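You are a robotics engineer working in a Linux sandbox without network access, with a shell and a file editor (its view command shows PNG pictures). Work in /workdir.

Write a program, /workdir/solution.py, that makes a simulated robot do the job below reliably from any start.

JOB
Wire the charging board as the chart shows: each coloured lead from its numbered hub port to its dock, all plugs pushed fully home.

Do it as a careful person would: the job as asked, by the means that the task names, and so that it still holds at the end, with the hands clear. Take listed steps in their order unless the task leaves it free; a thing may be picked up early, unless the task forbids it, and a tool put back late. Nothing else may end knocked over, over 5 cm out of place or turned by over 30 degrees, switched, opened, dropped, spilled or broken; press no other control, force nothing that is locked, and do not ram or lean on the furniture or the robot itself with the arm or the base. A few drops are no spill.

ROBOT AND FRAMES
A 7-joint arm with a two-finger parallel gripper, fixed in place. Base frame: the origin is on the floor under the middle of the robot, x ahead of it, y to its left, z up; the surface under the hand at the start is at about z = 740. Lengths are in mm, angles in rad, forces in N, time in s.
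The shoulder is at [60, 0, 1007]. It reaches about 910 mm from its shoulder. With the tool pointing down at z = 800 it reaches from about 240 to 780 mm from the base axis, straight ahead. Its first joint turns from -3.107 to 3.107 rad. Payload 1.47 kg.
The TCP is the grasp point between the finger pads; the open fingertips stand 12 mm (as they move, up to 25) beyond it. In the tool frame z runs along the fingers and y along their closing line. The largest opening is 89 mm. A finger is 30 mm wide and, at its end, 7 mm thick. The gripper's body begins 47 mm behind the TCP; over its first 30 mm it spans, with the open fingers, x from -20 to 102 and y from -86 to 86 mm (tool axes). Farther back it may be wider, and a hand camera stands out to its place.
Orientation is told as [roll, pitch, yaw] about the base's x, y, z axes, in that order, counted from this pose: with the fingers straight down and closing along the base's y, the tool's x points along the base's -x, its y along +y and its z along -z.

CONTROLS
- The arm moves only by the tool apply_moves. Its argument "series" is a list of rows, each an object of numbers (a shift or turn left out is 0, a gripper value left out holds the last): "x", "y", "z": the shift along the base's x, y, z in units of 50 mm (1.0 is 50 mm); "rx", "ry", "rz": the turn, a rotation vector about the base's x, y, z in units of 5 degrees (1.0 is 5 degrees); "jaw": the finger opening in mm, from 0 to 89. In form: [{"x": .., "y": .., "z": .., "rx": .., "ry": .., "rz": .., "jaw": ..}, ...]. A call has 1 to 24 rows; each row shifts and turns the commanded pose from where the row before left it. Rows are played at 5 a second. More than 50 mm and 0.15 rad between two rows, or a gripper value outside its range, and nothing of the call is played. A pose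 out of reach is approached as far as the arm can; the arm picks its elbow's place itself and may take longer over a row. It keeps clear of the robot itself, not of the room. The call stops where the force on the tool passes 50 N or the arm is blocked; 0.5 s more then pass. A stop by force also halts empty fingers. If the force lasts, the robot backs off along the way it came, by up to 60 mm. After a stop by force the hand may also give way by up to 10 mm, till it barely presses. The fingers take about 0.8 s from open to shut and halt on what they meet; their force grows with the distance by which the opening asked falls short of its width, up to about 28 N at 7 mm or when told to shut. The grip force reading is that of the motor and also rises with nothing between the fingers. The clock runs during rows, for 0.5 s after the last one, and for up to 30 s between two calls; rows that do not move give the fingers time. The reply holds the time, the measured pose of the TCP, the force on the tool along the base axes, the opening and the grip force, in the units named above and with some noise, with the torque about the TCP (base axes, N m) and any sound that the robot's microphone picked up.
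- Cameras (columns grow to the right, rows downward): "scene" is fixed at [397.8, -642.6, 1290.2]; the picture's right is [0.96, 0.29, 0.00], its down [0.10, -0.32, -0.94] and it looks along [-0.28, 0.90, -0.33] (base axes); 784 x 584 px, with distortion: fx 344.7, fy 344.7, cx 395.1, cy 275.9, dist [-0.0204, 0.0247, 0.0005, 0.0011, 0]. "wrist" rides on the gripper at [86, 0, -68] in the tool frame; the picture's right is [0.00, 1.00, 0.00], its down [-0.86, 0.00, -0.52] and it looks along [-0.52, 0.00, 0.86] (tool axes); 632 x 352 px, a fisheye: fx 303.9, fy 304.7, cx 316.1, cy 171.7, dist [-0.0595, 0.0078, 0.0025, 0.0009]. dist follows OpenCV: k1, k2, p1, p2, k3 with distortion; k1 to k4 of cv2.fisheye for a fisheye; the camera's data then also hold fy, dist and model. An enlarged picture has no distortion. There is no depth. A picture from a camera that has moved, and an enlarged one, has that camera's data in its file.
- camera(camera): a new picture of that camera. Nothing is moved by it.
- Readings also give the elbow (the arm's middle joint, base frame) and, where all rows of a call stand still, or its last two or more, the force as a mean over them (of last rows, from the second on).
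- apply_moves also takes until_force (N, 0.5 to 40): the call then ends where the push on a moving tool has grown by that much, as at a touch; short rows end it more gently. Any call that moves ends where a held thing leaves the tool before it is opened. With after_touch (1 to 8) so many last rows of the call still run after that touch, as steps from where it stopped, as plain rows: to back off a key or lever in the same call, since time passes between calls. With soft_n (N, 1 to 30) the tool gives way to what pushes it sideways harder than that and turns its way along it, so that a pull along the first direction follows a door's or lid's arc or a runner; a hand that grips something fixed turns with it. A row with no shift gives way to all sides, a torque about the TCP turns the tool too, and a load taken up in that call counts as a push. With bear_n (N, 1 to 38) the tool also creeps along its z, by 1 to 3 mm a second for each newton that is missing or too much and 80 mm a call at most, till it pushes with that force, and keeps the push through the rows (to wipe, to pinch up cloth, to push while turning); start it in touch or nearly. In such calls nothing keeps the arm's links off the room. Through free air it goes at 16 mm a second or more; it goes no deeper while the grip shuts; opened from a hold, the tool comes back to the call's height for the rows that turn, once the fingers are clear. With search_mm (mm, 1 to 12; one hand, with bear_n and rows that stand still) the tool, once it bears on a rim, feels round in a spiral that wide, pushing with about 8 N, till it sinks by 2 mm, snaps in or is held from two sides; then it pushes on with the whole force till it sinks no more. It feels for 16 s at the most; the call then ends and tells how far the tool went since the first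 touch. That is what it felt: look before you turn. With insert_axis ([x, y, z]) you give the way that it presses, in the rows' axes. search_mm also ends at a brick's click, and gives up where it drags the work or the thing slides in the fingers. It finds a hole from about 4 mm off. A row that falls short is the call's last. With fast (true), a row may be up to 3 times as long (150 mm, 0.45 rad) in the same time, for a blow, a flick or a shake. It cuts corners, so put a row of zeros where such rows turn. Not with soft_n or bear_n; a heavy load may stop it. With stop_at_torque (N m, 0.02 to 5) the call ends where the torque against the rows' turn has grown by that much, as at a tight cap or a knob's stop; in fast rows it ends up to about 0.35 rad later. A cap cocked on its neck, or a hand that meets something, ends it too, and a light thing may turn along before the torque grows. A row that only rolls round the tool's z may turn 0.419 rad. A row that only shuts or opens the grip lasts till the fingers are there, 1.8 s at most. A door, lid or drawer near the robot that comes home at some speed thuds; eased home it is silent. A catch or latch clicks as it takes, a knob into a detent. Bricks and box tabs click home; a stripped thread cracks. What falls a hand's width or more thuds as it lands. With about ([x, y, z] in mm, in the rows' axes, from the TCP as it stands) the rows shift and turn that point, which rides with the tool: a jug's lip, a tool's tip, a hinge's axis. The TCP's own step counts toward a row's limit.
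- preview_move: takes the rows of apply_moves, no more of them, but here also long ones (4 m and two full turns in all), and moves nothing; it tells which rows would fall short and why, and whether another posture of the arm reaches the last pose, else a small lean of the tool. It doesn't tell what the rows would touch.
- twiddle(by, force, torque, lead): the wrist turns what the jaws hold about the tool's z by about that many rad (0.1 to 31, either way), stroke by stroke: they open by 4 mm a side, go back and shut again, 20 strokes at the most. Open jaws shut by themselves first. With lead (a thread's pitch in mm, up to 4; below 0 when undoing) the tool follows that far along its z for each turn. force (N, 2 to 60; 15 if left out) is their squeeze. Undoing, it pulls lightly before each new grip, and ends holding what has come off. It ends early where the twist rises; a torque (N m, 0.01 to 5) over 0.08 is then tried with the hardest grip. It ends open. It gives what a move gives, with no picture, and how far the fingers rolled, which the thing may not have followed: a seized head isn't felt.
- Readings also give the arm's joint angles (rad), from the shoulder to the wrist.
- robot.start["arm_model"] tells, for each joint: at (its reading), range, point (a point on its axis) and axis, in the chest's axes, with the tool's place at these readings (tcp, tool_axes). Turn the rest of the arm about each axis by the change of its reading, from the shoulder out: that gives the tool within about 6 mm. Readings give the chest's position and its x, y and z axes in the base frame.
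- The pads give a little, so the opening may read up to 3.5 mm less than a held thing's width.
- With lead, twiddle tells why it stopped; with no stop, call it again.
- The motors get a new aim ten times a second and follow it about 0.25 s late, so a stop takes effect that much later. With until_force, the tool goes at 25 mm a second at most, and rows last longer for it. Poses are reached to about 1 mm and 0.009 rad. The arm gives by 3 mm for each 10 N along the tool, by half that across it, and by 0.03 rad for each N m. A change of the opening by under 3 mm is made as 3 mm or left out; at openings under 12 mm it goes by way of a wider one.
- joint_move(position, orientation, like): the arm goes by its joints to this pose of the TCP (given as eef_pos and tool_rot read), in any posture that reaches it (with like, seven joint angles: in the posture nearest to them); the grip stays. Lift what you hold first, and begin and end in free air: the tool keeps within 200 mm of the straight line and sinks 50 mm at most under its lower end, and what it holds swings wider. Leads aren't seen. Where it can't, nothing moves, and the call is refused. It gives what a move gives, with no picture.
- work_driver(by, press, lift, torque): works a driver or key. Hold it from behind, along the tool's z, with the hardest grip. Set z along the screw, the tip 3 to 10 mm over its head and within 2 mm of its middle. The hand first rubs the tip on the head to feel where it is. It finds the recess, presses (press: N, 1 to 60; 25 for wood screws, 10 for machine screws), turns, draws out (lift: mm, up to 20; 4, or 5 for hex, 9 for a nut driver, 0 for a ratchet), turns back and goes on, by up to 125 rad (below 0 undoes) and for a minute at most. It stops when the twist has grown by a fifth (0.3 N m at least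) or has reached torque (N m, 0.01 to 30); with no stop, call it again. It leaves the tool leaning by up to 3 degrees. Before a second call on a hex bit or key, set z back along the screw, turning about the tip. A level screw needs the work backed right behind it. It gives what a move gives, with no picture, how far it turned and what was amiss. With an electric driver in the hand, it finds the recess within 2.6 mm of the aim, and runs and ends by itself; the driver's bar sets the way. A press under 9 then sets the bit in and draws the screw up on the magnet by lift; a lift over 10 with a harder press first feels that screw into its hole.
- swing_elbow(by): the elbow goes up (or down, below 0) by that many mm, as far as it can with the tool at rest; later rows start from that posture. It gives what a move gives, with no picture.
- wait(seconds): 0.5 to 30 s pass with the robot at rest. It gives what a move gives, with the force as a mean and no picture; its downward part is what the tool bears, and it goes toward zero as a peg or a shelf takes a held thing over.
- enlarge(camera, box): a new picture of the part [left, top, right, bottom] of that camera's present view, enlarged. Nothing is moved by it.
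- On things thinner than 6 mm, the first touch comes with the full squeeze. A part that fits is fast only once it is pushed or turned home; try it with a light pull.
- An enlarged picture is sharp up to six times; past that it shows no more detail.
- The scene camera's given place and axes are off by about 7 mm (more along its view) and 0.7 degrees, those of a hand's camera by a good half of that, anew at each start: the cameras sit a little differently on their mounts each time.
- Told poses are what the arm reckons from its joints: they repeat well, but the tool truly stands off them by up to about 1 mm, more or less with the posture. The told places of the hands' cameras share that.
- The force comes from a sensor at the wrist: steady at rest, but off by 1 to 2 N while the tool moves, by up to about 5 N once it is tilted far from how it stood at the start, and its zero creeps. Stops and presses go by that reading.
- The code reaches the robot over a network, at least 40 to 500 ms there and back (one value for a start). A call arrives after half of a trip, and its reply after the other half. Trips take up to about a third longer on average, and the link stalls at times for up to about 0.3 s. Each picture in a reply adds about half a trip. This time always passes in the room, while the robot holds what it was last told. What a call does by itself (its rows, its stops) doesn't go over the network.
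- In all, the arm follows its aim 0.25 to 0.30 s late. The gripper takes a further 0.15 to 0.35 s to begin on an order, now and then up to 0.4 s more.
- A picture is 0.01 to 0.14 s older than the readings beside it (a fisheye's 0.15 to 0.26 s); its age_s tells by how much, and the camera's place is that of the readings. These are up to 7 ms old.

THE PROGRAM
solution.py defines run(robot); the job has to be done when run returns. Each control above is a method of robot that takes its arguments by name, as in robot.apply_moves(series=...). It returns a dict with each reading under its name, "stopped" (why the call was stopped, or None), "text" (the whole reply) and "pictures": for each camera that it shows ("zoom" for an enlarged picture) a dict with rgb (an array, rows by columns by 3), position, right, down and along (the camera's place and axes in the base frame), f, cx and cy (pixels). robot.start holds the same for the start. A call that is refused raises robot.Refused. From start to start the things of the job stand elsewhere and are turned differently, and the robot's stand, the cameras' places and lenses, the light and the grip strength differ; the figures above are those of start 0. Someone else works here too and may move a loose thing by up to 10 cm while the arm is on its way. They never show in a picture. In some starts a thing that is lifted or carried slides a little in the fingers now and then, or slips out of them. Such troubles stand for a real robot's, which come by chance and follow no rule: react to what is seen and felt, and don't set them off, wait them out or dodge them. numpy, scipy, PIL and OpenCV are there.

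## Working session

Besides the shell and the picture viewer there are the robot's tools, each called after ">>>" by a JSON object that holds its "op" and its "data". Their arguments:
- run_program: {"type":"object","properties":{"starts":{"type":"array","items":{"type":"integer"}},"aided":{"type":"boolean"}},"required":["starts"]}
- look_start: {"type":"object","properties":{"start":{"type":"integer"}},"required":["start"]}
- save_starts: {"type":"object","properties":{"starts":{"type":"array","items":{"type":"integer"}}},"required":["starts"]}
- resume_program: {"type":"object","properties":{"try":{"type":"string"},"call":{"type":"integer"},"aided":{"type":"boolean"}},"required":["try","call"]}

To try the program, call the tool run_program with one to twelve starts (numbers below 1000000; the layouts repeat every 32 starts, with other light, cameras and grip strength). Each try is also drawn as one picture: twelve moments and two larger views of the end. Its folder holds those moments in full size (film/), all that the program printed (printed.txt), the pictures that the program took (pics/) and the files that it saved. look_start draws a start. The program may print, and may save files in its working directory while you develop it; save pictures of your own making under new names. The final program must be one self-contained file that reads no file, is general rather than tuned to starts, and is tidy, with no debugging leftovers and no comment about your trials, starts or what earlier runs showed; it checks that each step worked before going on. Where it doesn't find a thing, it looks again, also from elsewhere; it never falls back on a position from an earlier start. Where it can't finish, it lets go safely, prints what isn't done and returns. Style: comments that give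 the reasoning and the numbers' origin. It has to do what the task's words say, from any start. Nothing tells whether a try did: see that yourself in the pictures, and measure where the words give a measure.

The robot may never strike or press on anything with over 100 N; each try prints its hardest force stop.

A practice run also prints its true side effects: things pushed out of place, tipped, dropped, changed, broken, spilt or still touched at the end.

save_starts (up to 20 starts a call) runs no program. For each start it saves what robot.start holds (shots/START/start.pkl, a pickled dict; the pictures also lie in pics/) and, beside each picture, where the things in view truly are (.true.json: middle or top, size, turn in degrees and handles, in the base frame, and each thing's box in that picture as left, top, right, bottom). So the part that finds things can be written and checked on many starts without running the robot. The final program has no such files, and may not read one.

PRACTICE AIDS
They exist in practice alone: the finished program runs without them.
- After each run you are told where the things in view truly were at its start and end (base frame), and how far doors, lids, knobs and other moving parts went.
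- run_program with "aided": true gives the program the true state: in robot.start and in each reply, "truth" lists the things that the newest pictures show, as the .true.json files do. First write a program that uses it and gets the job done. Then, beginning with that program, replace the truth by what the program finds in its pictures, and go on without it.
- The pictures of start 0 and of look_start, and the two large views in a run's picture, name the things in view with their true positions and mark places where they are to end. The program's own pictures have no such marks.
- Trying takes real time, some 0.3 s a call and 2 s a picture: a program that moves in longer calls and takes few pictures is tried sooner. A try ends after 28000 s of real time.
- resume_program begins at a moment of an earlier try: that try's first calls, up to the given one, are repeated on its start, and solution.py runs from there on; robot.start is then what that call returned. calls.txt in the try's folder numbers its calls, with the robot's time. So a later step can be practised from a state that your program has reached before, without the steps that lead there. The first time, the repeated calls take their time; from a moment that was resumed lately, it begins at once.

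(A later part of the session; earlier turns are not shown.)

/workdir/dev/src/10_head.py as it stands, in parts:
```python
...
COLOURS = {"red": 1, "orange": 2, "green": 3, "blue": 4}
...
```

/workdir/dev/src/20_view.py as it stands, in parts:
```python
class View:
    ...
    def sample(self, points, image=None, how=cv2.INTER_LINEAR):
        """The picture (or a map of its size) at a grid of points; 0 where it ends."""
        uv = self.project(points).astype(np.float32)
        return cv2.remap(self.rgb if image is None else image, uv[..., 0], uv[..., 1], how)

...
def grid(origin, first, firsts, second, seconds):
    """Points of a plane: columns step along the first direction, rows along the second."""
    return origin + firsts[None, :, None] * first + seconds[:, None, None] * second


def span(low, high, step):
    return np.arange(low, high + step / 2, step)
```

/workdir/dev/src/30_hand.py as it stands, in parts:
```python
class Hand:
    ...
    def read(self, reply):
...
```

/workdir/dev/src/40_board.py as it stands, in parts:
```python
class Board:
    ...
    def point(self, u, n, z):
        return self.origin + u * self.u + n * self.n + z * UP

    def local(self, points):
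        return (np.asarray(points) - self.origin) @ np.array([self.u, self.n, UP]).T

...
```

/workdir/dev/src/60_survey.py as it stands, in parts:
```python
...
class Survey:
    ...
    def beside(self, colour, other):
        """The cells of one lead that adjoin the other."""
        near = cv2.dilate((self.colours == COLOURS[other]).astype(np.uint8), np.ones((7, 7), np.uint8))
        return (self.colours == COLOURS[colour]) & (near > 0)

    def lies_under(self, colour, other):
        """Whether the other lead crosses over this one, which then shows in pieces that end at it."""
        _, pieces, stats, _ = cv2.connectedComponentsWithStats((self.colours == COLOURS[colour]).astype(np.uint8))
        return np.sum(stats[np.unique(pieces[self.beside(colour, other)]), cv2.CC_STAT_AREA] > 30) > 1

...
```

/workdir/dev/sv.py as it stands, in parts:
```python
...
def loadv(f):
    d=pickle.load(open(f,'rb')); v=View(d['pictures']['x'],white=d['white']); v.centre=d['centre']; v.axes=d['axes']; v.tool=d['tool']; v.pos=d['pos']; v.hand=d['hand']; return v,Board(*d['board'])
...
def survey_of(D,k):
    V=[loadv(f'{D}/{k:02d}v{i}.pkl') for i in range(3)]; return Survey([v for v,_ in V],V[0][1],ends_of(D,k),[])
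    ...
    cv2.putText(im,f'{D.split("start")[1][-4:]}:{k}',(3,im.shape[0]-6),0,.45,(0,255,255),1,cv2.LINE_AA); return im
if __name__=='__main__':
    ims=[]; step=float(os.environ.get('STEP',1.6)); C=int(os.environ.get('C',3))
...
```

View /workdir/dev/v.jpg

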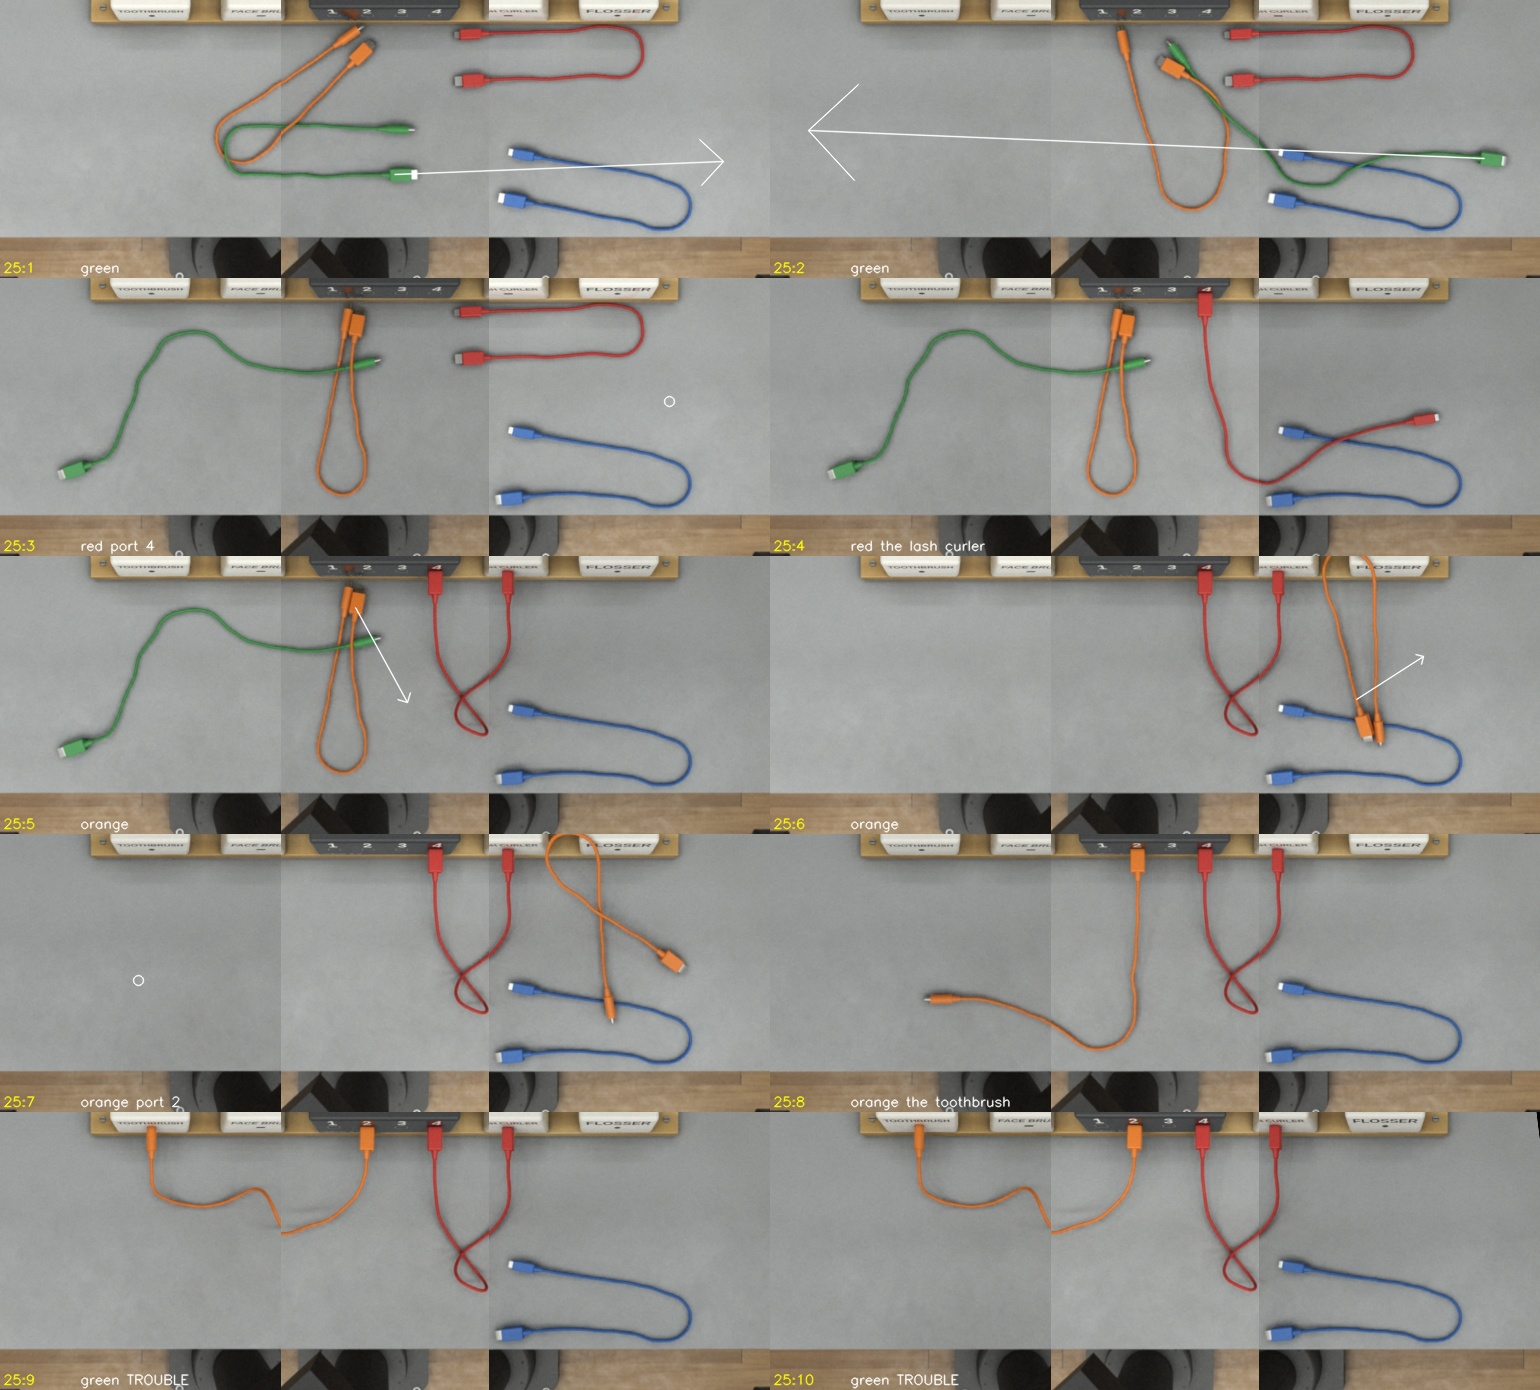

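```bash
cd /workdir; grep -v "SWING\|^@\|face \[\|push \[\|touch" runs/021_start11/log.txt | cut -c1-200 | head -120; STEP=1.3 C=2 python3 dev/sv.py 11:1-14
```

```text
mount [0.6 1.  0.1] [ 0.1  0.4 -1.2] [584.9 385.4   0. ] 41.276339428010665
--- 1 t=65 edge -278.0 next: blue; seated 
    bA:115,-211,116(0.95) bB:91,-156,114(0.97) oA:-19,-128,-110(0.98) oB:3,-72,-110(0.96) gA:-172,-228,-107(0.91) gB:-154,-170,-106(0.95) rA:151,-110,93(0.90) rB:151,-51,91(0.96)
drag from under red
pull [ 121.2 -208.   740. ] 116 27 [-420. -190.  740.]
  grip 17.2 27.5
--- 2 t=140 edge -278.0 next: blue; seated 
    bA:-393,-191,124(0.91) bB:-34,-77,-32(0.97) oA:-84,-129,-92(0.92) oB:6,-62,-102(0.94) gA:-171,-228,-107(0.90) gB:-154,-170,-106(0.96) rA:-50,-138,-42(0.95) rB:134,-61,-30(0.99)
drag from under red
pull [-387. -187.  740.] 124 27 [ 410. -200.  740.]
  grip 16.8 28.1
--- 3 t=228 edge -278.0 next: blue; seated 
    bA:404,-155,-2(0.96) bB:46,-115,48(0.90) oA:-72,-145,-105(0.95) oB:5,-62,-102(0.94) gA:-172,-226,-106(0.90) gB:-154,-170,-106(0.94) rA:81,-106,-32(0.95) rB:123,-74,-10(0.97)
drag from under red
pull [ 403.9 -161.9  740. ] -2 27 [-410. -200.  740.]
  grip 19.2 27.6
--- 4 t=317 edge -278.0 next: red; seated 
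    bA:-410,-172,108(0.97S) bB:-3,-121,-30(0.77) oA:-72,-146,-105(0.94) oB:5,-63,-102(0.96) gA:-172,-226,-106(0.91) gB:-154,-170,-106(0.94) rA:19,-128,-66(0.93) rB:124,-75,-13(0.99)
drag from under blue
pull [122.2 -81.8 740. ] -13 23 [ 410. -200.  740.]
  grip 12.8 27.7
--- 5 t=382 edge -278.0 next: red; seated 
    bA:-305,-202,101(0.96) bB:12,-130,35(0.83) oA:-72,-145,-105(0.97) oB:5,-62,-102(0.97) gA:-175,-226,-110(0.89S) gB:-154,-170,-106(0.93) rA:28,-112,0(0.96) rB:394,-182,-77(0.96)
drag from under blue
pull [ 386.7 -183.6  740. ] -77 23 [-440. -200.  740.]
  grip 13.2 27.7
--- 6 t=473 edge -278.0 next: red; seated 
    bA:-335,-190,100(0.94) bB:-81,-179,-30(0.89) oA:-72,-146,-105(0.97) oB:5,-62,-102(0.94) gA:-172,-226,-106(0.90) gB:-155,-170,-106(0.96) rA:-66,-190,-39(0.84) rB:-437,-158,66(0.96)
drag from under blue
pull [-430.4 -161.1  740. ] 66 23 [ 370. -190.  740.]
  grip 12.8 27.9
--- 7 t=565 edge -278.0 next: red; seated 
    bA:-302,-203,103(0.97) bB:-68,-187,70(0.85) oA:-72,-145,-105(0.99) oB:5,-62,-102(0.96) gA:-158,-170,-110(0.97S) gB:? rA:-46,-177,37(0.93) rB:363,-173,-97(0.95)
drag from under blue
pull [ 356.3 -172.   740. ] -97 23 [ 410. -200.  740.]
  grip 12.8 28.0
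--- 8 t=616 edge -278.0 next: red; seated 
    bA:-284,-210,103(0.96) bB:-62,-189,76(0.83) oA:-72,-146,-105(0.95) oB:5,-62,-102(0.94) gA:-172,-226,-106(0.85) gB:-154,-170,-106(0.95) rA:-41,-177,44(0.91) rB:404,-200,-106(0.96)
drag from under blue
pull [ 396.9 -198.4  740. ] -106 23 [-450. -200.  740.]
  grip 12.8 27.8
--- 9 t=708 edge -278.0 next: red; seated 
    bA:-284,-210,103(0.95) bB:-89,-185,35(0.96) oA:-72,-146,-106(0.97) oB:5,-62,-102(0.97) gA:-172,-226,-106(0.89) gB:-154,-170,-106(0.96) rA:-61,-192,-52(0.91) rB:-463,-181,94(0.95)
drag from under blue
pull [-456.1 -180.1  740. ] 94 23 [ 410. -200.  740.]
  grip 12.8 27.8
--- 10 t=804 edge -278.0 next: red; seated 
    bA:-56,-253,134(0.90) bB:-11,-244,138(0.89) oA:-72,-146,-106(0.97) oB:5,-62,-101(0.96) gA:-171,-225,-106(0.92) gB:-154,-170,-106(0.93) rA:-1,-195,57(0.97) rB:406,-161,-27(0.98)
drag from under blue
pull [ 403.1 -166.8  740. ] -27 23 [-430. -150.  740.]
  grip 13.2 28.4
--- 11 t=891 edge -278.0 next: blue; seated 
    bA:-61,-217,107(0.83) bB:-48,-213,80(0.56) oA:-72,-146,-105(0.97) oB:5,-62,-102(0.94) gA:-171,-225,-105(0.92) gB:-154,-170,-107(0.94) rA:-12,-186,-40(0.92) rB:-407,-173,119(0.98)
pull [ -11.7 -222.9  740. ] 65 14 [ 130. -140.  740.]
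  grip 3.1 28.1
--- 12 t=950 edge -278.0 next: red; seated 
    bA:85,-112,65(0.97) bB:-57,-219,111(0.77) oA:-72,-146,-105(0.95) oB:5,-62,-101(0.96) gA:-171,-225,-106(0.90) gB:-154,-170,-106(0.94) rA:-11,-184,-37(0.89) rB:-407,-173,119(0.97)
connect red plug for the lash curler
  hover USB-C 0.94 [-408.5 -173.7  744.9] [-1.1  0.8  0.4] [-0.4  9.4]
  grip 13.2 27.8
  landing [ 380. -180.  740.] room 98 chord 252
  sight 1.00 [ 26.3  -0.5 -26.1] [-0.1 -0.5  0.4] -1.4 [-0.  0.  0.] 13.2 [ 0.8  0.8 -0.6  1.5  0.6  0.9  2.4]
--- 13 t=1128 edge -279.0 next: blue; seated 0.76/+0.0/1 
    bA:85,-112,64(0.94) bB:-58,-218,110(0.96) oA:-72,-146,-106(0.98) oB:5,-63,-102(0.96) gA:-171,-226,-106(0.91) gB:-154,-170,-106(0.96) rA:328,-201,-135(0.94)
connect blue plug for port 1
  hover USB-A 0.97 [  82.3 -110.3  745.8] [-0.3  3.   1.3] [-0.1 15.8]
  grip 17.6 27.7
  landing [ 210. -200.  740.] room 65 chord 314
  sight 0.93 [ 29.8  -0.8 -26.4] [-0.7 -0.8 -0.3] -1.7 [-0.   0.   0.2] 17.6 [ 0.4  0.6  0.3  1.8 -0.3  0.7 -2.9]
--- 14 t=1287 edge -278.0 next: blue; seated 0.95/+0.5/1 0.80/-0.2/1 
    bB:185,-191,-160(0.96) oA:-72,-146,-105(0.95) oB:5,-62,-101(0.78) gA:-171,-225,-105(0.91) gB:-154,-170,-106(0.95) rA:326,-200,-136(0.92)
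connect blue plug for the face brush
  hover USB-C 0.65 [ 186.2 -191.2  744.9] [ 0.2 -0.9  0.5] [-1.1 -0.2]
  grip 12.8 28.3
  sight 1.00 [ 28.3  -0.4 -29.9] [ 1.4 -0.4 -2.6] -12.1 [-0.  -0.   0.4] 13.2 [ 0.8  0.6  0.2  1.8 -0.2  0.6 -2.8]
  sight 0.98 [ 29.   -0.9 -29.7] [ 0.7 -0.5  0.3] -2.8 None 13.2 [ 0.8  0.5  0.1  1.9 -0.3  0.4 -2.7]
  sight 1.00 [ 31.4  -0.1 -36.9] [ 2.4  0.8 -7.2] -8.6 None 13.2 [ 0.8  0.5  0.1  1.9 -0.3  0.4 -2.7]
TROUBLE the blue plug for the face brush has slid in the fingers
--- 15 t=1382 edge -278.0 next: blue; seated 0.91/+0.2/0 0.77/-0.4/2 
    bB:-169,-101,2(0.91) oA:-72,-161,-115(0.89) oB:5,-62,-102(0.96) gA:-171,-226,-107(0.92) gB:-154,-170,-106(0.96) rA:326,-200,-136(0.93)
pull [ -45.  -136.2  740. ] 49 14 [  80. -210.  740.]
TROUBLE the fingers met something 3 mm above the table
--- 16 t=1418 edge -279.0 next: blue; seated 0.93/+0.2/1 0.78/-0.2/2 
    bB:-172,-102,-14(0.95S) oA:-79,-175,-126(0.89) oB:5,-63,-102(0.94) gA:-171,-225,-105(0.92) gB:-154,-170,-106(0.94) rA:326,-200,-136(0.95)
pull [-88.8 -94.3 740. ] -21 14 [  60. -140.  740.]
  grip 2.9 27.7
  stop [ -65.3 -100.7  800.8] [ 0.3  2.  -2.2] 2.9 stopped in row 2: the force on the tool changed by as much as was aske
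  stop [ -60.2 -101.2  800.7] [ 1.5  3.5 -2.8] 2.9 stopped in row 1: the force on the tool changed by as much as was aske
TROUBLE the move with the lead is held up
--- 17 t=1472 edge -279.0 next: orange; seated 0.94/-0.6/3 0.82/-0.0/1 
    bB:-169,-105,-0(0.99S) oA:-83,-185,-134(0.97S) oB:5,-63,-102(0.98) gA:-170,-226,-106(0.90) gB:-154,-170,-106(0.93) rA:327,-200,-136(0.95)
pull [-110.4 -158.9  740. ] -133 14 [-40. -90. 740.]
  grip 5.5 26.7
--- 18 t=1526 edge -278.0 next: orange; seated 0.91/-1.3/5 0.83/-0.2/1 
    bB:-79,-79,-14(0.78) oA:-9,-133,-117(0.92) oB:6,-62,-107(0.95) gA:-171,-225,-106(0.91) gB:-154,-170,-106(0.95) rA:326,-200,-137(0.93)
pull [-171.   -71.8  740. ] -102 14 [-320.  -90.  740.]
  grip 2.9 28.2
--- 19 t=1583 edge -278.0 next: orange; seated 0.89/-1.4/-1 0.81/+0.0/1 
    bB:-132,-51,-42(0.98S) oA:-148,-136,-103(0.88) oB:-144,-29,-81(0.97) gA:-171,-225,-106(0.90) gB:-170,-167,85(0.52) rA:326,-200,-136(0.94)
pull [-196.5 -124.6  740. ] -118 22 [-430. -210.  740.]
  grip 2.9 28.1
--- 20 t=1641 edge -278.0 next: orange; seated 0.94/-1.4/-1 0.82/+0.1/1 
    bB:-131,-51,-43(0.98S) oA:-388,-233,-136(0.96) oB:-210,-52,-83(0.96) gA:-171,-225,-106(0.91) gB:-163,-168,82(0.52) rA:326,-200,-136(0.94)
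connect orange plug for port 2
  hover USB-A 0.96 [-386.9 -233.7  744.5] [ 0.1 -1.   0.4] [-0.9  0.4]
  grip 16.8 27.7
  landing [ 210. -200.  740.] room 67 chord 280
  sight 1.00 [ 30.2  -0.6 -26.6] [ 0.1 -0.6  0.9] 1.0 [-0.1 -0.   0.2] 16.8 [ 1.1  0.6 -0.5  1.8  0.5  0.7  2.8]
--- 21 t=1814 edge -278.0 next: orange; seated 0.93/-1.2/-1 0.94/+0.3/0 0.76/-0.1/1 
    bB:-131,-51,-43(0.98S) oB:188,-251,-176(0.97) gA:-171,-226,-107(0.92) gB:-181,-222,90(0.52) rA:326,-200,-137(0.96)
connect orange plug for the toothbrush
  hover barrel 0.92 [ 187.4 -251.   745.3] [-0.4  0.2  0.2] [ 0.3 -1.6]
  grip 11.5 28.1
  sight 0.93 [ 31.   -0.8 -26. ] [-0.  -0.8  1. ] 0.3 [ 0.3 -0.   0.1] 11.5 [ 1.   0.7  0.2  1.5 -0.2  0.8 -2.6]
--- 22 t=1942 edge -278.0 next: green; seated 0.90/-1.3/0 0.93/+0.2/-0 0.90/+0.3/-0 0.81/-0.5/1 
    bB:-128,-52,-42(0.98S) gA:-170,-226,-106(0.91) gB:-156,-169,-104(0.61) rA:326,-200,-137(0.92)
connect green plug for port 3
  hover USB-A 0.96 [-170.  -225.5  744.1] [ 0.4 -0.2  1.3] [-0.3  0.2]
  grip 16.8 27.9
  landing [ 210. -200.  740.] room 67 chord 248
```

View /workdir/dev/v.jpg

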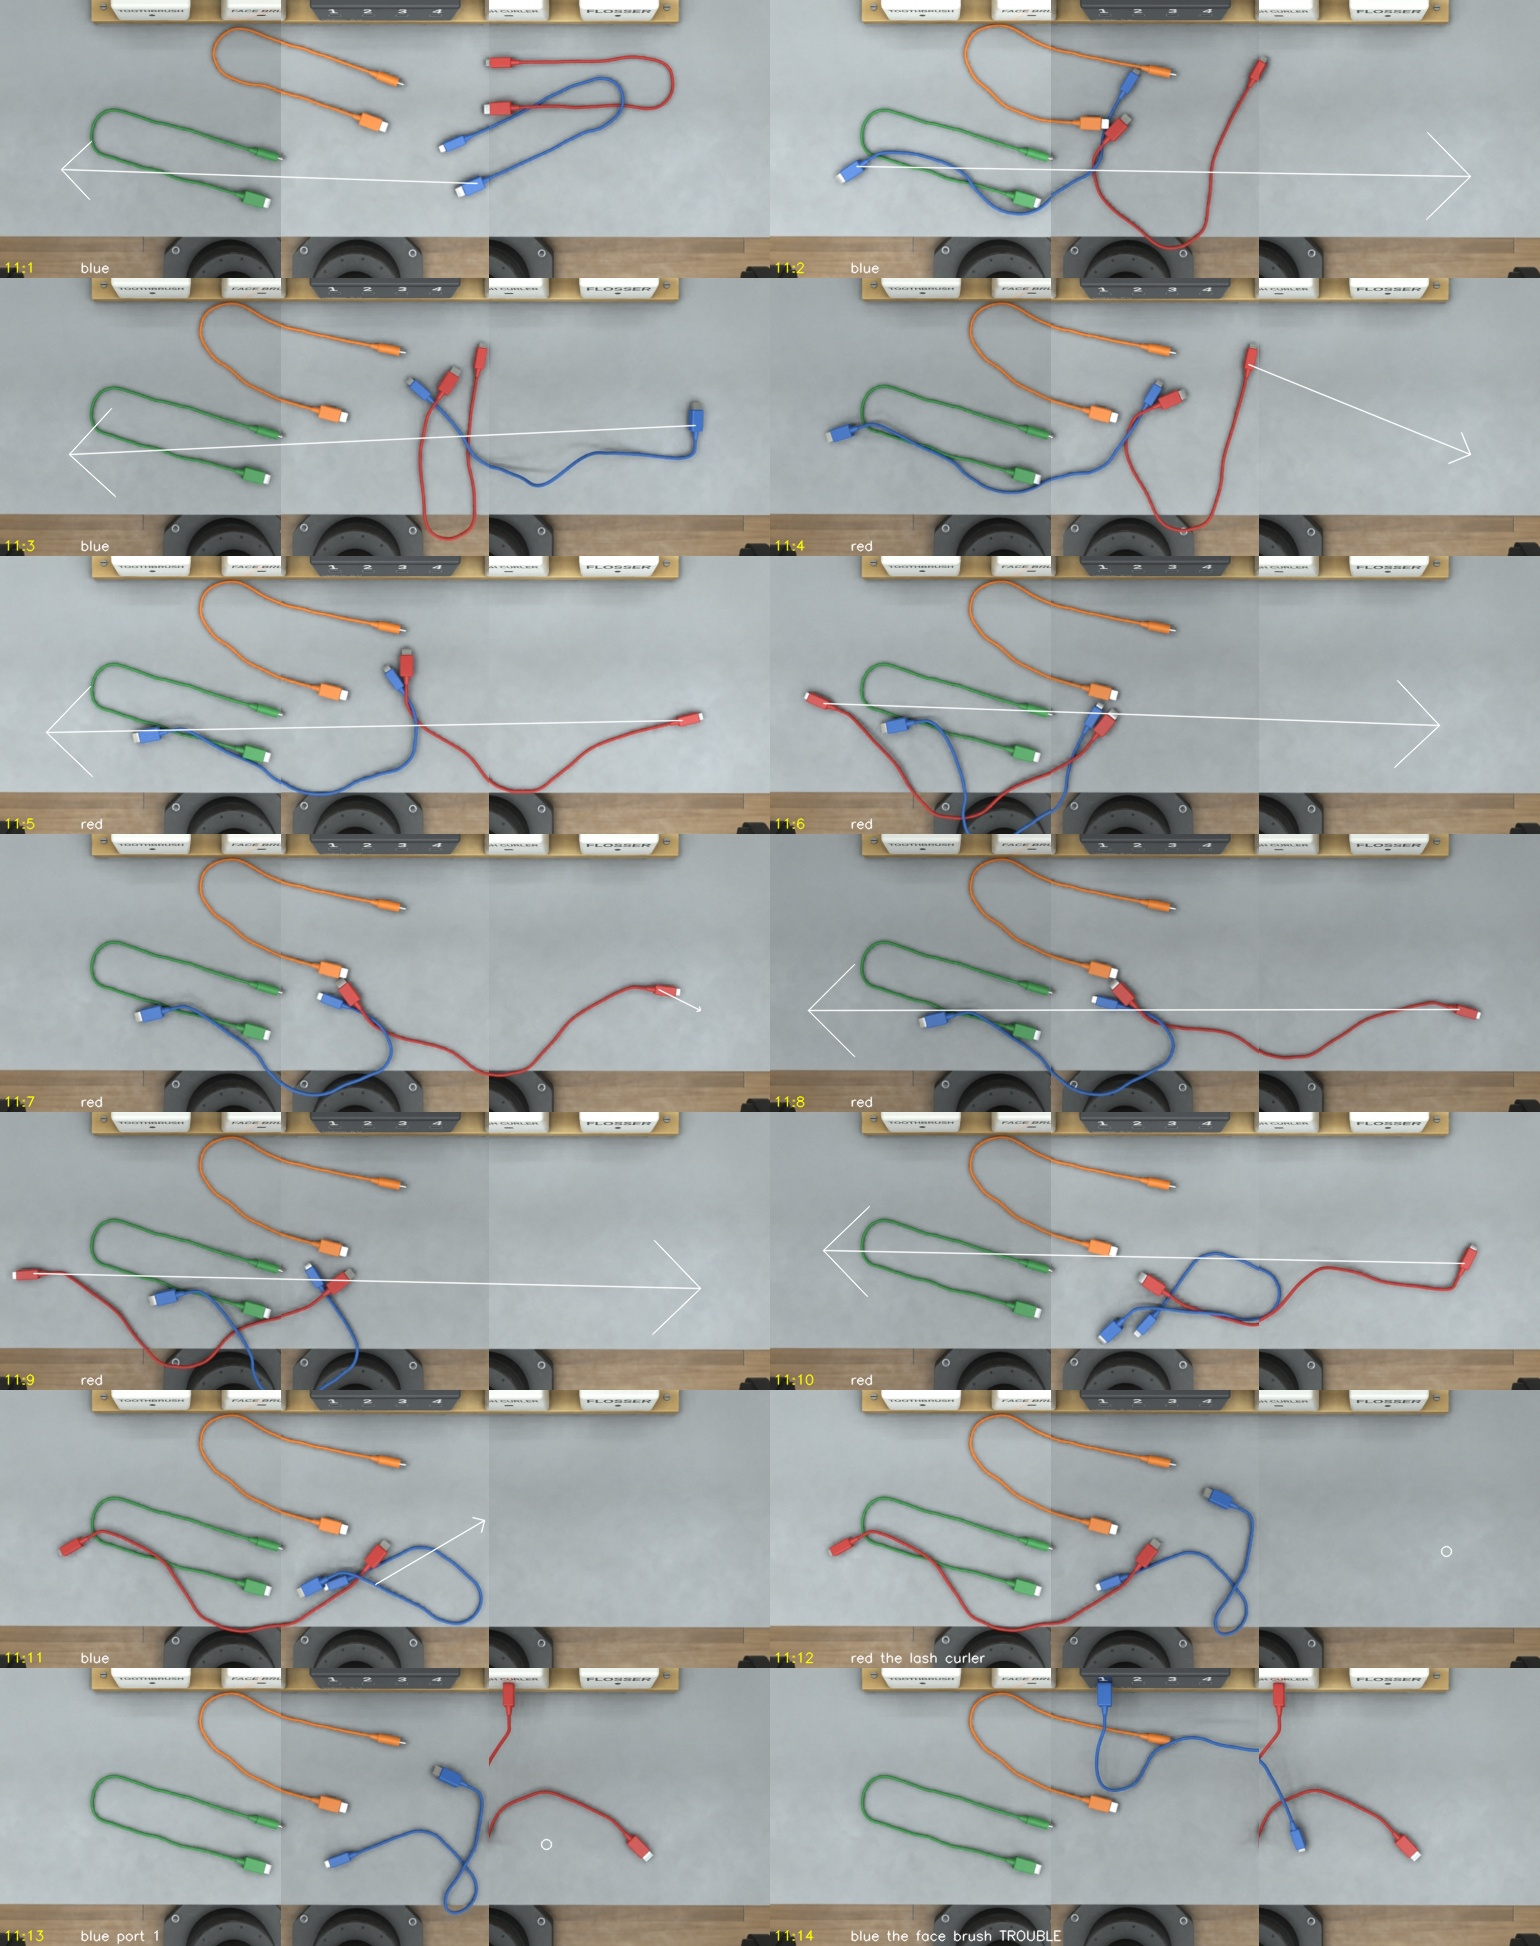

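```bash
cd /workdir; grep -v "SWING\|^@\|face \[\|push \[\|touch\|^    " runs/021_start21/log.txt | cut -c1-160 | head -130; STEP=1.3 C=2 python3 dev/sv.py 21:1-14
```

```text
mount [ 2.9  1.2 -5.5] [-0.1 -0.2  0.1] [380.3 445.9   0. ] 39.85453652772352
--- 1 t=56 edge -278.0 next: red; seated 
drag from under blue
pull [   8.2 -140.3  740. ] 80 27 [-390. -170.  740.]
  grip 17.2 27.7
--- 2 t=116 edge -278.0 next: red; seated 
drag from under blue
pull [-381.6 -167.9  740. ] 104 27 [ 430. -140.  740.]
  grip 16.8 28.1
--- 3 t=199 edge -278.0 next: red; seated 
drag from under blue
pull [ 429.1 -135.2  740. ] -3 27 [-400. -180.  740.]
  grip 19.6 27.9
--- 4 t=282 edge -278.0 next: red; seated 
drag from under blue
pull [-324.7 -137.5  740. ] 156 23 [ 450. -150.  740.]
  grip 10.0 28.1
--- 5 t=363 edge -278.0 next: red; seated 
connect red plug for the lash curler
  hover USB-C 0.80 [ 456.7 -153.7  756.6] [-4.9 -0.9 11.1] [ -2.9 107.6]
  grip 10.0 28.0
  tip over -0.8
--- 6 t=410 edge -278.0 next: red; seated 
pull [ 459.6 -167.4  740. ] -3 27 [ 310. -210.  740.]
  grip 10.0 27.5
--- 7 t=462 edge -278.0 next: red; seated 
connect red plug for the lash curler
  hover USB-A 0.96 [ 317.9 -208.9  748.6] [1.7 1.7 3.7] [  0.  105.6]
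TROUBLE the red plug for the lash curler is not where it was seen
--- 8 t=488 edge -278.0 next: red; seated 
pull [ 312.2 -228.4  740. ] -18 23 [ 100. -210.  740.]
  grip 10.0 27.8
--- 9 t=544 edge -278.0 next: orange; seated 
pull [-106.6 -111.9  740. ] -117 27 [-240. -130.  740.]
  grip 16.8 27.8
--- 10 t=594 edge -278.0 next: orange; seated 
connect orange plug for the toothbrush
  hover barrel 0.93 [-80.9 -98.2 745. ] [-0.1 -1.1 -0.2] [-0.4  6.5]
  grip 11.5 27.8
  landing [  -0. -140.  740.] room 77 chord 316
  sight 1.00 [ 31.1  -0.1 -28.2] [ 0.4 -0.1  0.2] -1.1 [ 0.  -0.  -0.5] 11.5 [ 1.4  0.7  0.1  1.5 -0.2  0.8 -2.2]
--- 11 t=737 edge -279.0 next: orange; seated 0.94/-0.9/1 
connect orange plug for port 2
  hover USB-A 0.96 [ -11.3 -157.9  744.3] [ 0.9 -0.7 -0. ] [-0.7  0.1]
  grip 16.8 28.2
  sight 1.00 [ 29.8   0.1 -27.6] [0.1 0.1 0.6] 0.2 [-0.   0.  -0.1] 17.2 [ 1.   0.3  0.   2.2 -0.1  0.5 -2.7]
--- 12 t=832 edge -278.0 next: green; seated 0.96/+0.4/0 0.94/-0.5/1 
pull [ -79.2 -254.1  740. ] -94 27 [-150. -110.  740.]
  grip 17.2 28.2
--- 13 t=881 edge -278.0 next: green; seated 0.96/+0.4/0 0.94/-0.7/1 
connect green plug for port 3
  hover USB-A 0.96 [-134.7  -94.1  744.3] [ 2.2 -0.9  0.2] [-3.9 -0.2]
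  grip 16.8 28.0
  landing [ 320. -160.  740.] room 77 chord 323
  sight 1.00 [ 29.7  -0.3 -29.5] [ 0.6 -0.3  0.6] 0.1 [ 0.5  0.  -0.2] 16.8 [ 1.3  0.3 -0.3  2.3  0.1  0.4 -2.9]
--- 14 t=1036 edge -278.0 next: green; seated 0.93/+0.2/-0 0.93/-0.6/1 0.91/+0.7/0 
connect green plug for the flosser
  hover barrel 0.92 [ 271.4 -189.6  744.9] [-1.6 -0.5 -0.2] [-1.1 -1.6]
  grip 11.5 27.1
  sight 0.91 [ 31.2   0.  -27.3] [0.1 0.  0.8] 1.2 [ 0.5 -0.   0.2] 11.5 [ 0.1  0.3  0.2  2.2 -0.1  0.5  2.8]
--- 15 t=1132 edge -278.0 next: blue; seated 0.95/+0.7/-1 0.92/-0.6/1 0.94/+0.6/1 0.93/+0.9/0 
drag from under red
pull [159.  -79.9 740. ] 170 22 [-120. -120.  740.]
  grip 3.1 28.0
  stop [  -7.8 -103.2  810.4] [ 2.1  0.9 -0.1] 2.9 stopped in row 10: the force on the tool changed by as much as was ask
  stop [ -13.6 -102.6  811. ] [ 4.   1.1 -0.4] 2.9 stopped in row 1: the force on the tool changed by as much as was aske
TROUBLE the move with the lead is held up
--- 16 t=1183 edge -278.0 next: blue; seated 0.97/+0.8/-0 0.95/-0.6/1 0.92/-0.0/-4 0.92/+0.8/-0 
drag from under red
pull [ 60.4 -72.  740. ] 8 14 [ -30. -190.  740.]
  grip 2.9 27.7
--- 17 t=1235 edge -278.0 next: blue; seated 0.94/+0.8/0 0.91/-0.6/1 0.95/-0.0/-3 0.92/+0.9/-1 
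drag from under red
pull [101.5 -57.  740. ] -35 32 [ -50. -210.  740.]
  grip 2.9 28.4
--- 18 t=1288 edge -278.0 next: blue; seated 0.97/+0.5/-0 0.94/-0.7/1 0.90/-0.3/-3 0.92/+0.5/-1 
drag from under red
pull [ -25.2 -242.9  740. ] 179 20 [-420. -200.  740.]
  grip 2.4 28.4
  stop [-329.2 -208.2  817. ] [ 2.4 -0.9  0. ] 2.4 stopped in row 16: the force on the tool changed by as much as was ask
  stop [-339.8 -205.7  817.8] [ 4.  -2.1  0. ] 2.4 stopped in row 2: the force on the tool changed by as much as was aske
TROUBLE the move with the lead is held up
--- 19 t=1344 edge -278.0 next: blue; seated 0.93/+0.2/-0 0.96/-0.5/1 0.90/-0.4/-4 0.91/+0.6/-3 
drag from under red
pull [ -22.4 -149.7  740. ] 95 14 [  60. -200.  740.]
  grip 3.1 28.5
--- 20 t=1390 edge -278.0 next: blue; seated 0.95/+0.5/-1 0.95/-0.7/1 0.95/-0.3/-3 0.91/+0.5/-3 
drag from under red
pull [ -37.7 -190.9  740. ] 79 27 [-380. -170.  740.]
  grip 17.2 28.1
--- 21 t=1444 edge -278.0 next: blue; seated 0.96/+0.6/-1 0.95/-0.7/1 0.94/-0.2/-4 0.93/-0.0/-3 
connect blue plug for port 1
  hover USB-A 0.97 [-318.2 -158.9  743.8] [-0.1  1.7 -0.8] [-0.5 -0.7]
  grip 16.8 27.9
  stop [-327.6 -134.2 1039.8] [ 2.2 -1.2 -1.5] 17.2 stopped in row 3: the force on the tool changed by as much as was aske
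  stop [-325.2 -132.8 1063.1] [ 3.2 -1.9 -2.3] 16.8 stopped in row 2: the force on the tool changed by as much as was aske
TROUBLE the move with the lead is held up
--- 22 t=1522 edge -278.0 next: blue; seated 0.98/+0.6/-1 0.95/-0.7/1 0.94/-0.2/-3 0.94/+0.0/-3 
pull [-255.5 -141.5  740. ] 31 27 [-290. -210.  740.]
  grip 10.0 27.2
--- 23 t=1569 edge -278.0 next: blue; seated 0.96/+0.7/-0 0.96/-0.9/1 0.92/-0.3/-2 0.91/+0.3/-3 
connect blue plug for the face brush
  hover USB-A 0.56 [-301.2 -194.7  744.5] [ 2.1  4.7 -0.8] [1.2 0.2]
TROUBLE the blue plug for the face brush is not where it was seen
--- 24 t=1594 edge -278.0 next: blue; seated 0.97/+0.5/-1 0.94/-0.4/1 0.91/-0.6/-2 0.89/+0.1/-3 
pull [-142.6 -107.   740. ] -37 14 [-260. -190.  740.]
  grip 3.1 28.0
  stop [-193.8 -144.2  799.5] [ 1.8 -1.3  0.4] 3.1 stopped in row 5: the force on the tool changed by as much as was aske
  stop [-196.2 -145.9  800.4] [ 2.8 -1.9  0.3] 3.1 stopped in row 1: the force on the tool changed by as much as was aske
TROUBLE the move with the lead is held up
--- 25 t=1643 edge -278.0 next: blue; seated 0.96/+0.5/-0 0.93/-0.7/2 0.93/-0.4/-4 0.93/+0.5/-4 
connect blue plug for the face brush
  hover USB-A 0.96 [-347.4 -225.5  750.4] [1.1 0.2 5.5] [ -1.2 125. ]
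TROUBLE the blue plug for the face brush is not where it was seen
--- 26 t=1668 edge -280.0 next: green; seated 0.95/-1.4/-0 0.94/-0.5/2 0.89/-2.5/-4 0.91/+0.2/-3 
press again green plug for port 3 [ 18.5  -2.5 779.7]
--- 27 t=1726 edge -278.0 next: blue; seated 0.98/+0.6/-0 0.93/-0.5/1 0.91/-0.0/-1 0.91/+0.4/-3 
pull [-301.7 -234.4  740. ] 116 14 [-300. -190.  740.]
  grip 3.1 27.6
--- 28 t=1768 edge -278.0 next: blue; seated 0.94/+0.4/-1 0.96/-0.7/1 0.93/+0.3/0 0.93/+0.1/-4 
connect blue plug for the face brush
  hover USB-A 0.59 [-335.1 -180.2  757.1] [ 0.9 -5.2 12.2] [29.2 63.7]
TROUBLE the blue plug for the face brush is not where it was seen
--- 29 t=1793 edge -278.0 next: blue; seated 0.94/+0.4/-1 0.95/-0.6/1 0.92/+0.3/0 0.91/-0.0/-3 
pull [-282.5 -183.1  740. ] 115 14 [-280. -140.  740.]
  grip 2.9 28.2
--- 30 t=1836 edge -278.0 next: blue; seated 0.96/+0.5/-1 0.94/-0.9/1 0.91/-0.0/0 0.91/+0.4/-3 
pull [-329.4 -135.2  740. ] -153 27 [-400. -180.  740.]
  grip 10.0 28.3
  stop [-395.4 -176.9  795.7] [ 1.9 -1.4  0.3] 10.0 stopped in row 6: the force on the tool changed by as much as was aske
```

View /workdir/dev/v.jpg

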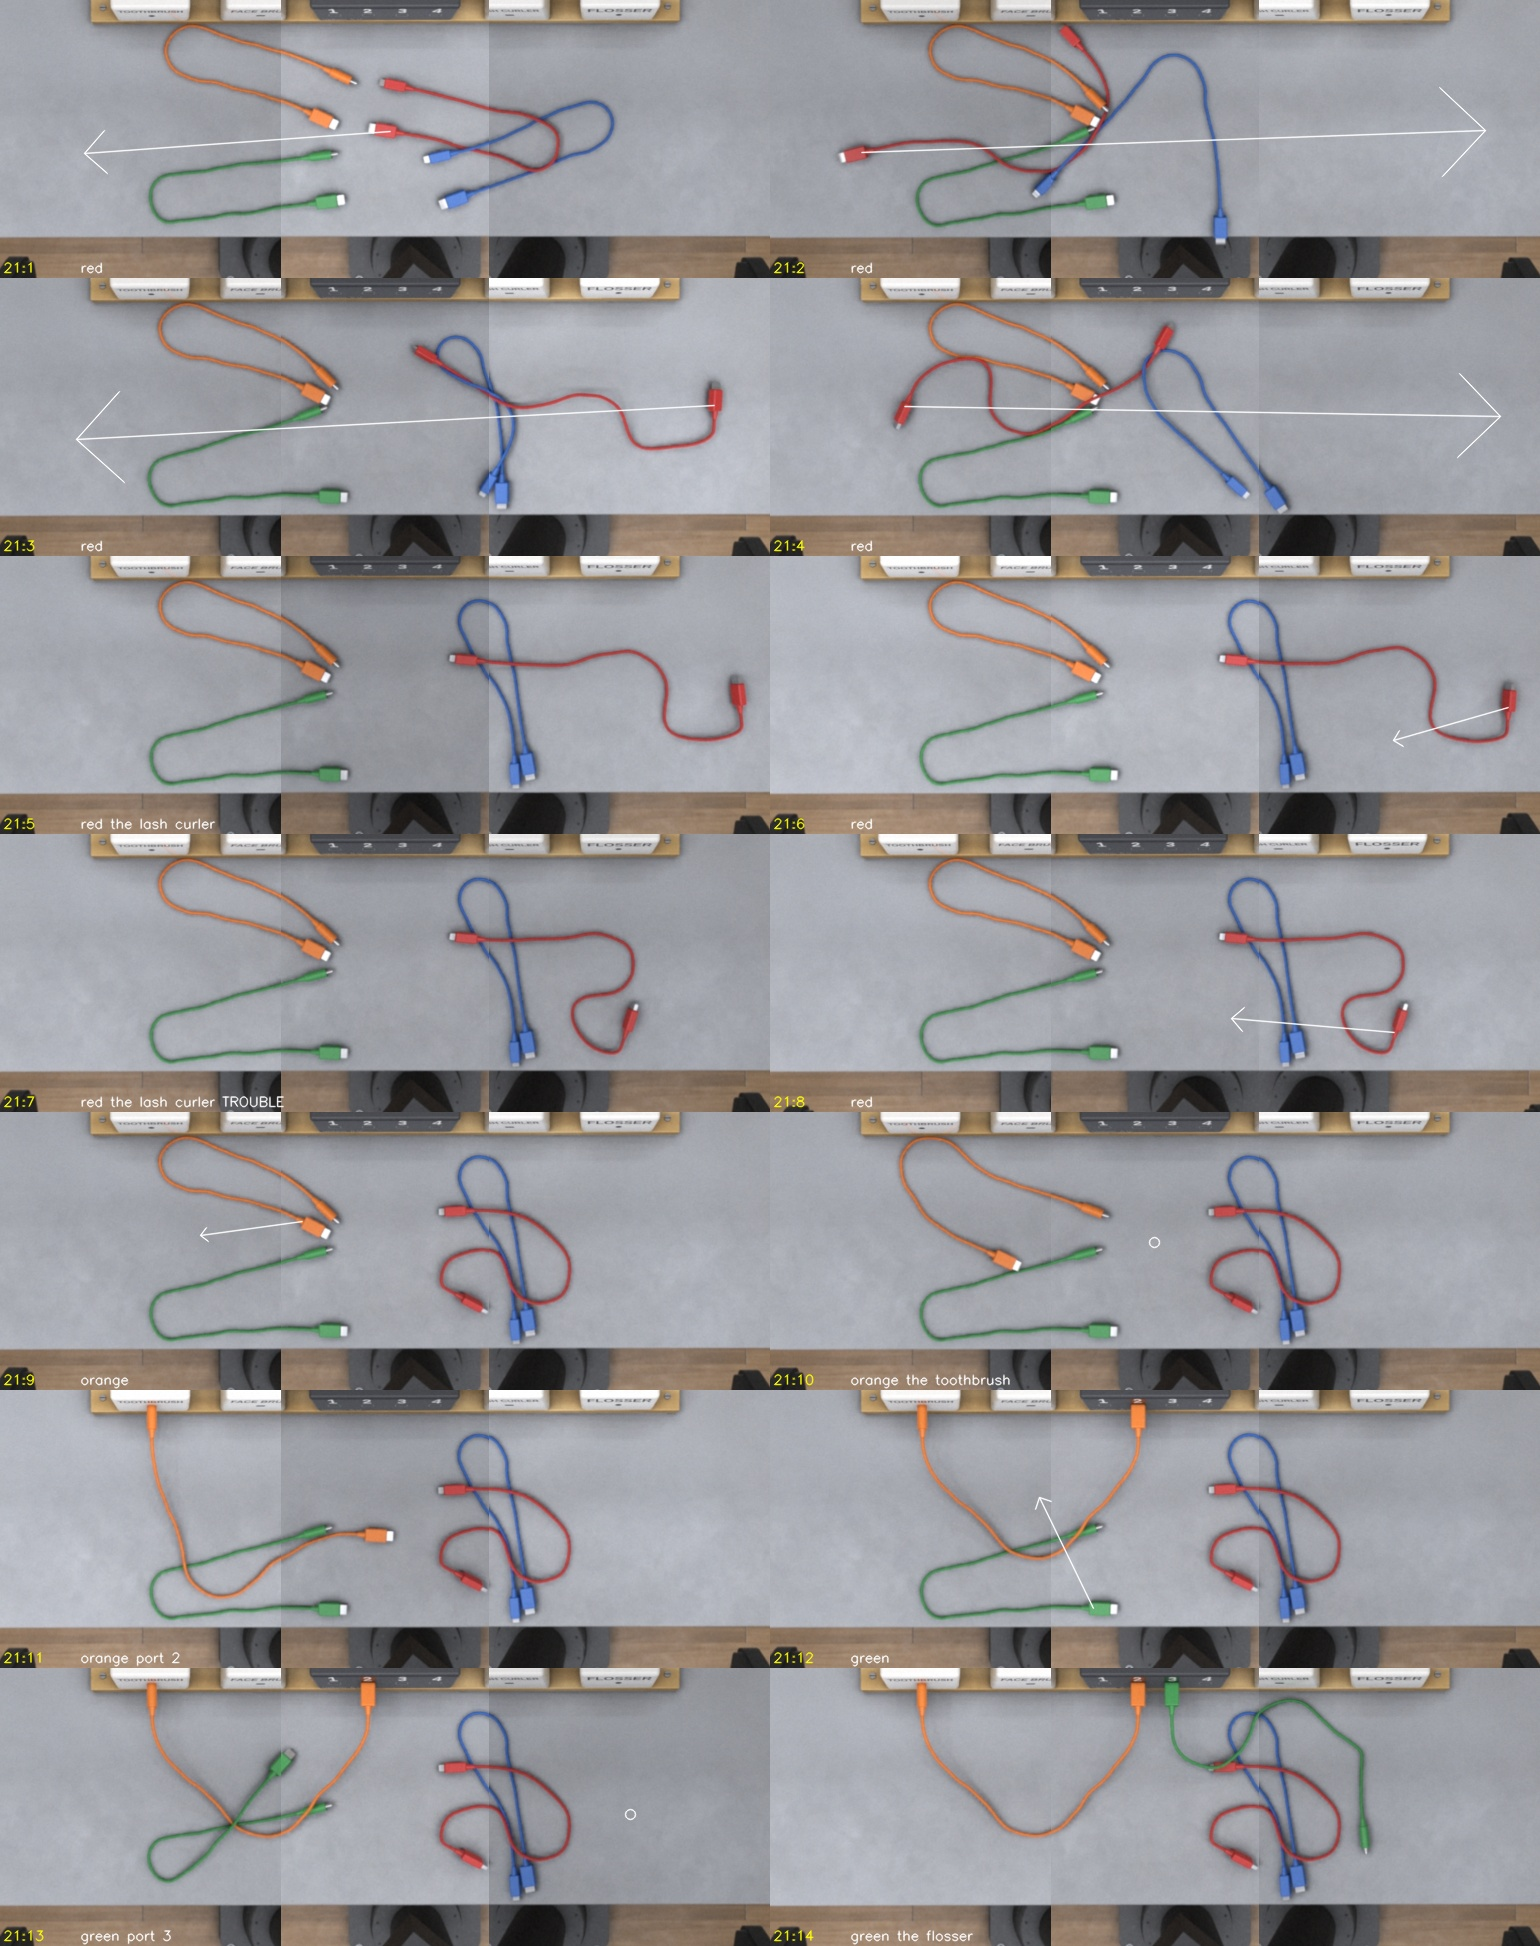

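```bash
cd /workdir; which gcc g++ cc clang; python3 -c "import numba" ; python3 -c "import mujoco"; nproc; free -g; pip list 2>/dev/null | head -40
cat > dev/t_cross.py <<'E'
import sys; sys.argv=sys.argv[:1]
exec(open('dev/sv.py').read().split("if __name__")[0])
ims=[]
for s,side in [(2,-1),(3,0),(6,0),(11,1),(14,0),(16,0),(19,0),(20,0),(21,1),(24,0),(25,-1),(31,0)]:
    D=sorted(glob.glob(f'runs/02*_start{s}'))[-1]
    V=[loadv(f'{D}/01v{i}.pkl') for i in range(3)]; b=V[0][1]
    sv=survey_of(D,1)
    pairs=[(a,c) for a in COLOURS for c in COLOURS if a!=c and sv.lies_under(a,c)]
    print(s,pairs)
    us=[b.local(sv.points[sv.beside(a,c)].mean(0))[0] for a,c in pairs]
    for sd in sorted({int(np.sign(u)) for u in us}):
        step=.8; U=span(-200,200,step)+sd*170; N=span(-290,0,step)[::-1]
        im=V[1+sd][0].sample(grid(b.point(0,0,744),b.u,U,b.n,N))[:,:,::-1].copy()
        cv2.putText(im,str(s),(5,20),0,.7,(0,255,255),2); ims.append(im)
while len(ims)%3: ims.append(ims[0]*0)
cv2.imwrite('dev/v.jpg',np.vstack([np.hstack(ims[i:i+3]) for i in range(0,len(ims),3)]))
E
python3 dev/t_cross.py
```

```text
2
               total        used        free      shared  buff/cache   available
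Mem:               3           0           3           0           0           3
Swap:              0           0           0
2 [('orange', 'green'), ('green', 'orange')]
3 [('orange', 'green')]
6 [('orange', 'green'), ('green', 'orange')]
11 [('red', 'blue'), ('blue', 'red')]
14 [('green', 'orange')]
16 [('green', 'orange')]
19 [('blue', 'red')]
20 [('green', 'orange'), ('blue', 'red')]
21 [('red', 'blue'), ('blue', 'red')]
24 [('blue', 'red')]
25 [('orange', 'green'), ('green', 'orange')]
31 []which: no gcc in (/usr/local/sbin:/usr/local/bin:/usr/sbin:/usr/bin:/sbin:/bin)
which: no g++ in (/usr/local/sbin:/usr/local/bin:/usr/sbin:/usr/bin:/sbin:/bin)
which: no cc in (/usr/local/sbin:/usr/local/bin:/usr/sbin:/usr/bin:/sbin:/bin)
which: no clang in (/usr/local/sbin:/usr/local/bin:/usr/sbin:/usr/bin:/sbin:/bin)
Traceback (most recent call last):
  File "<string>", line 1, in <module>
    import numba
ModuleNotFoundError: No module named 'numba'
```

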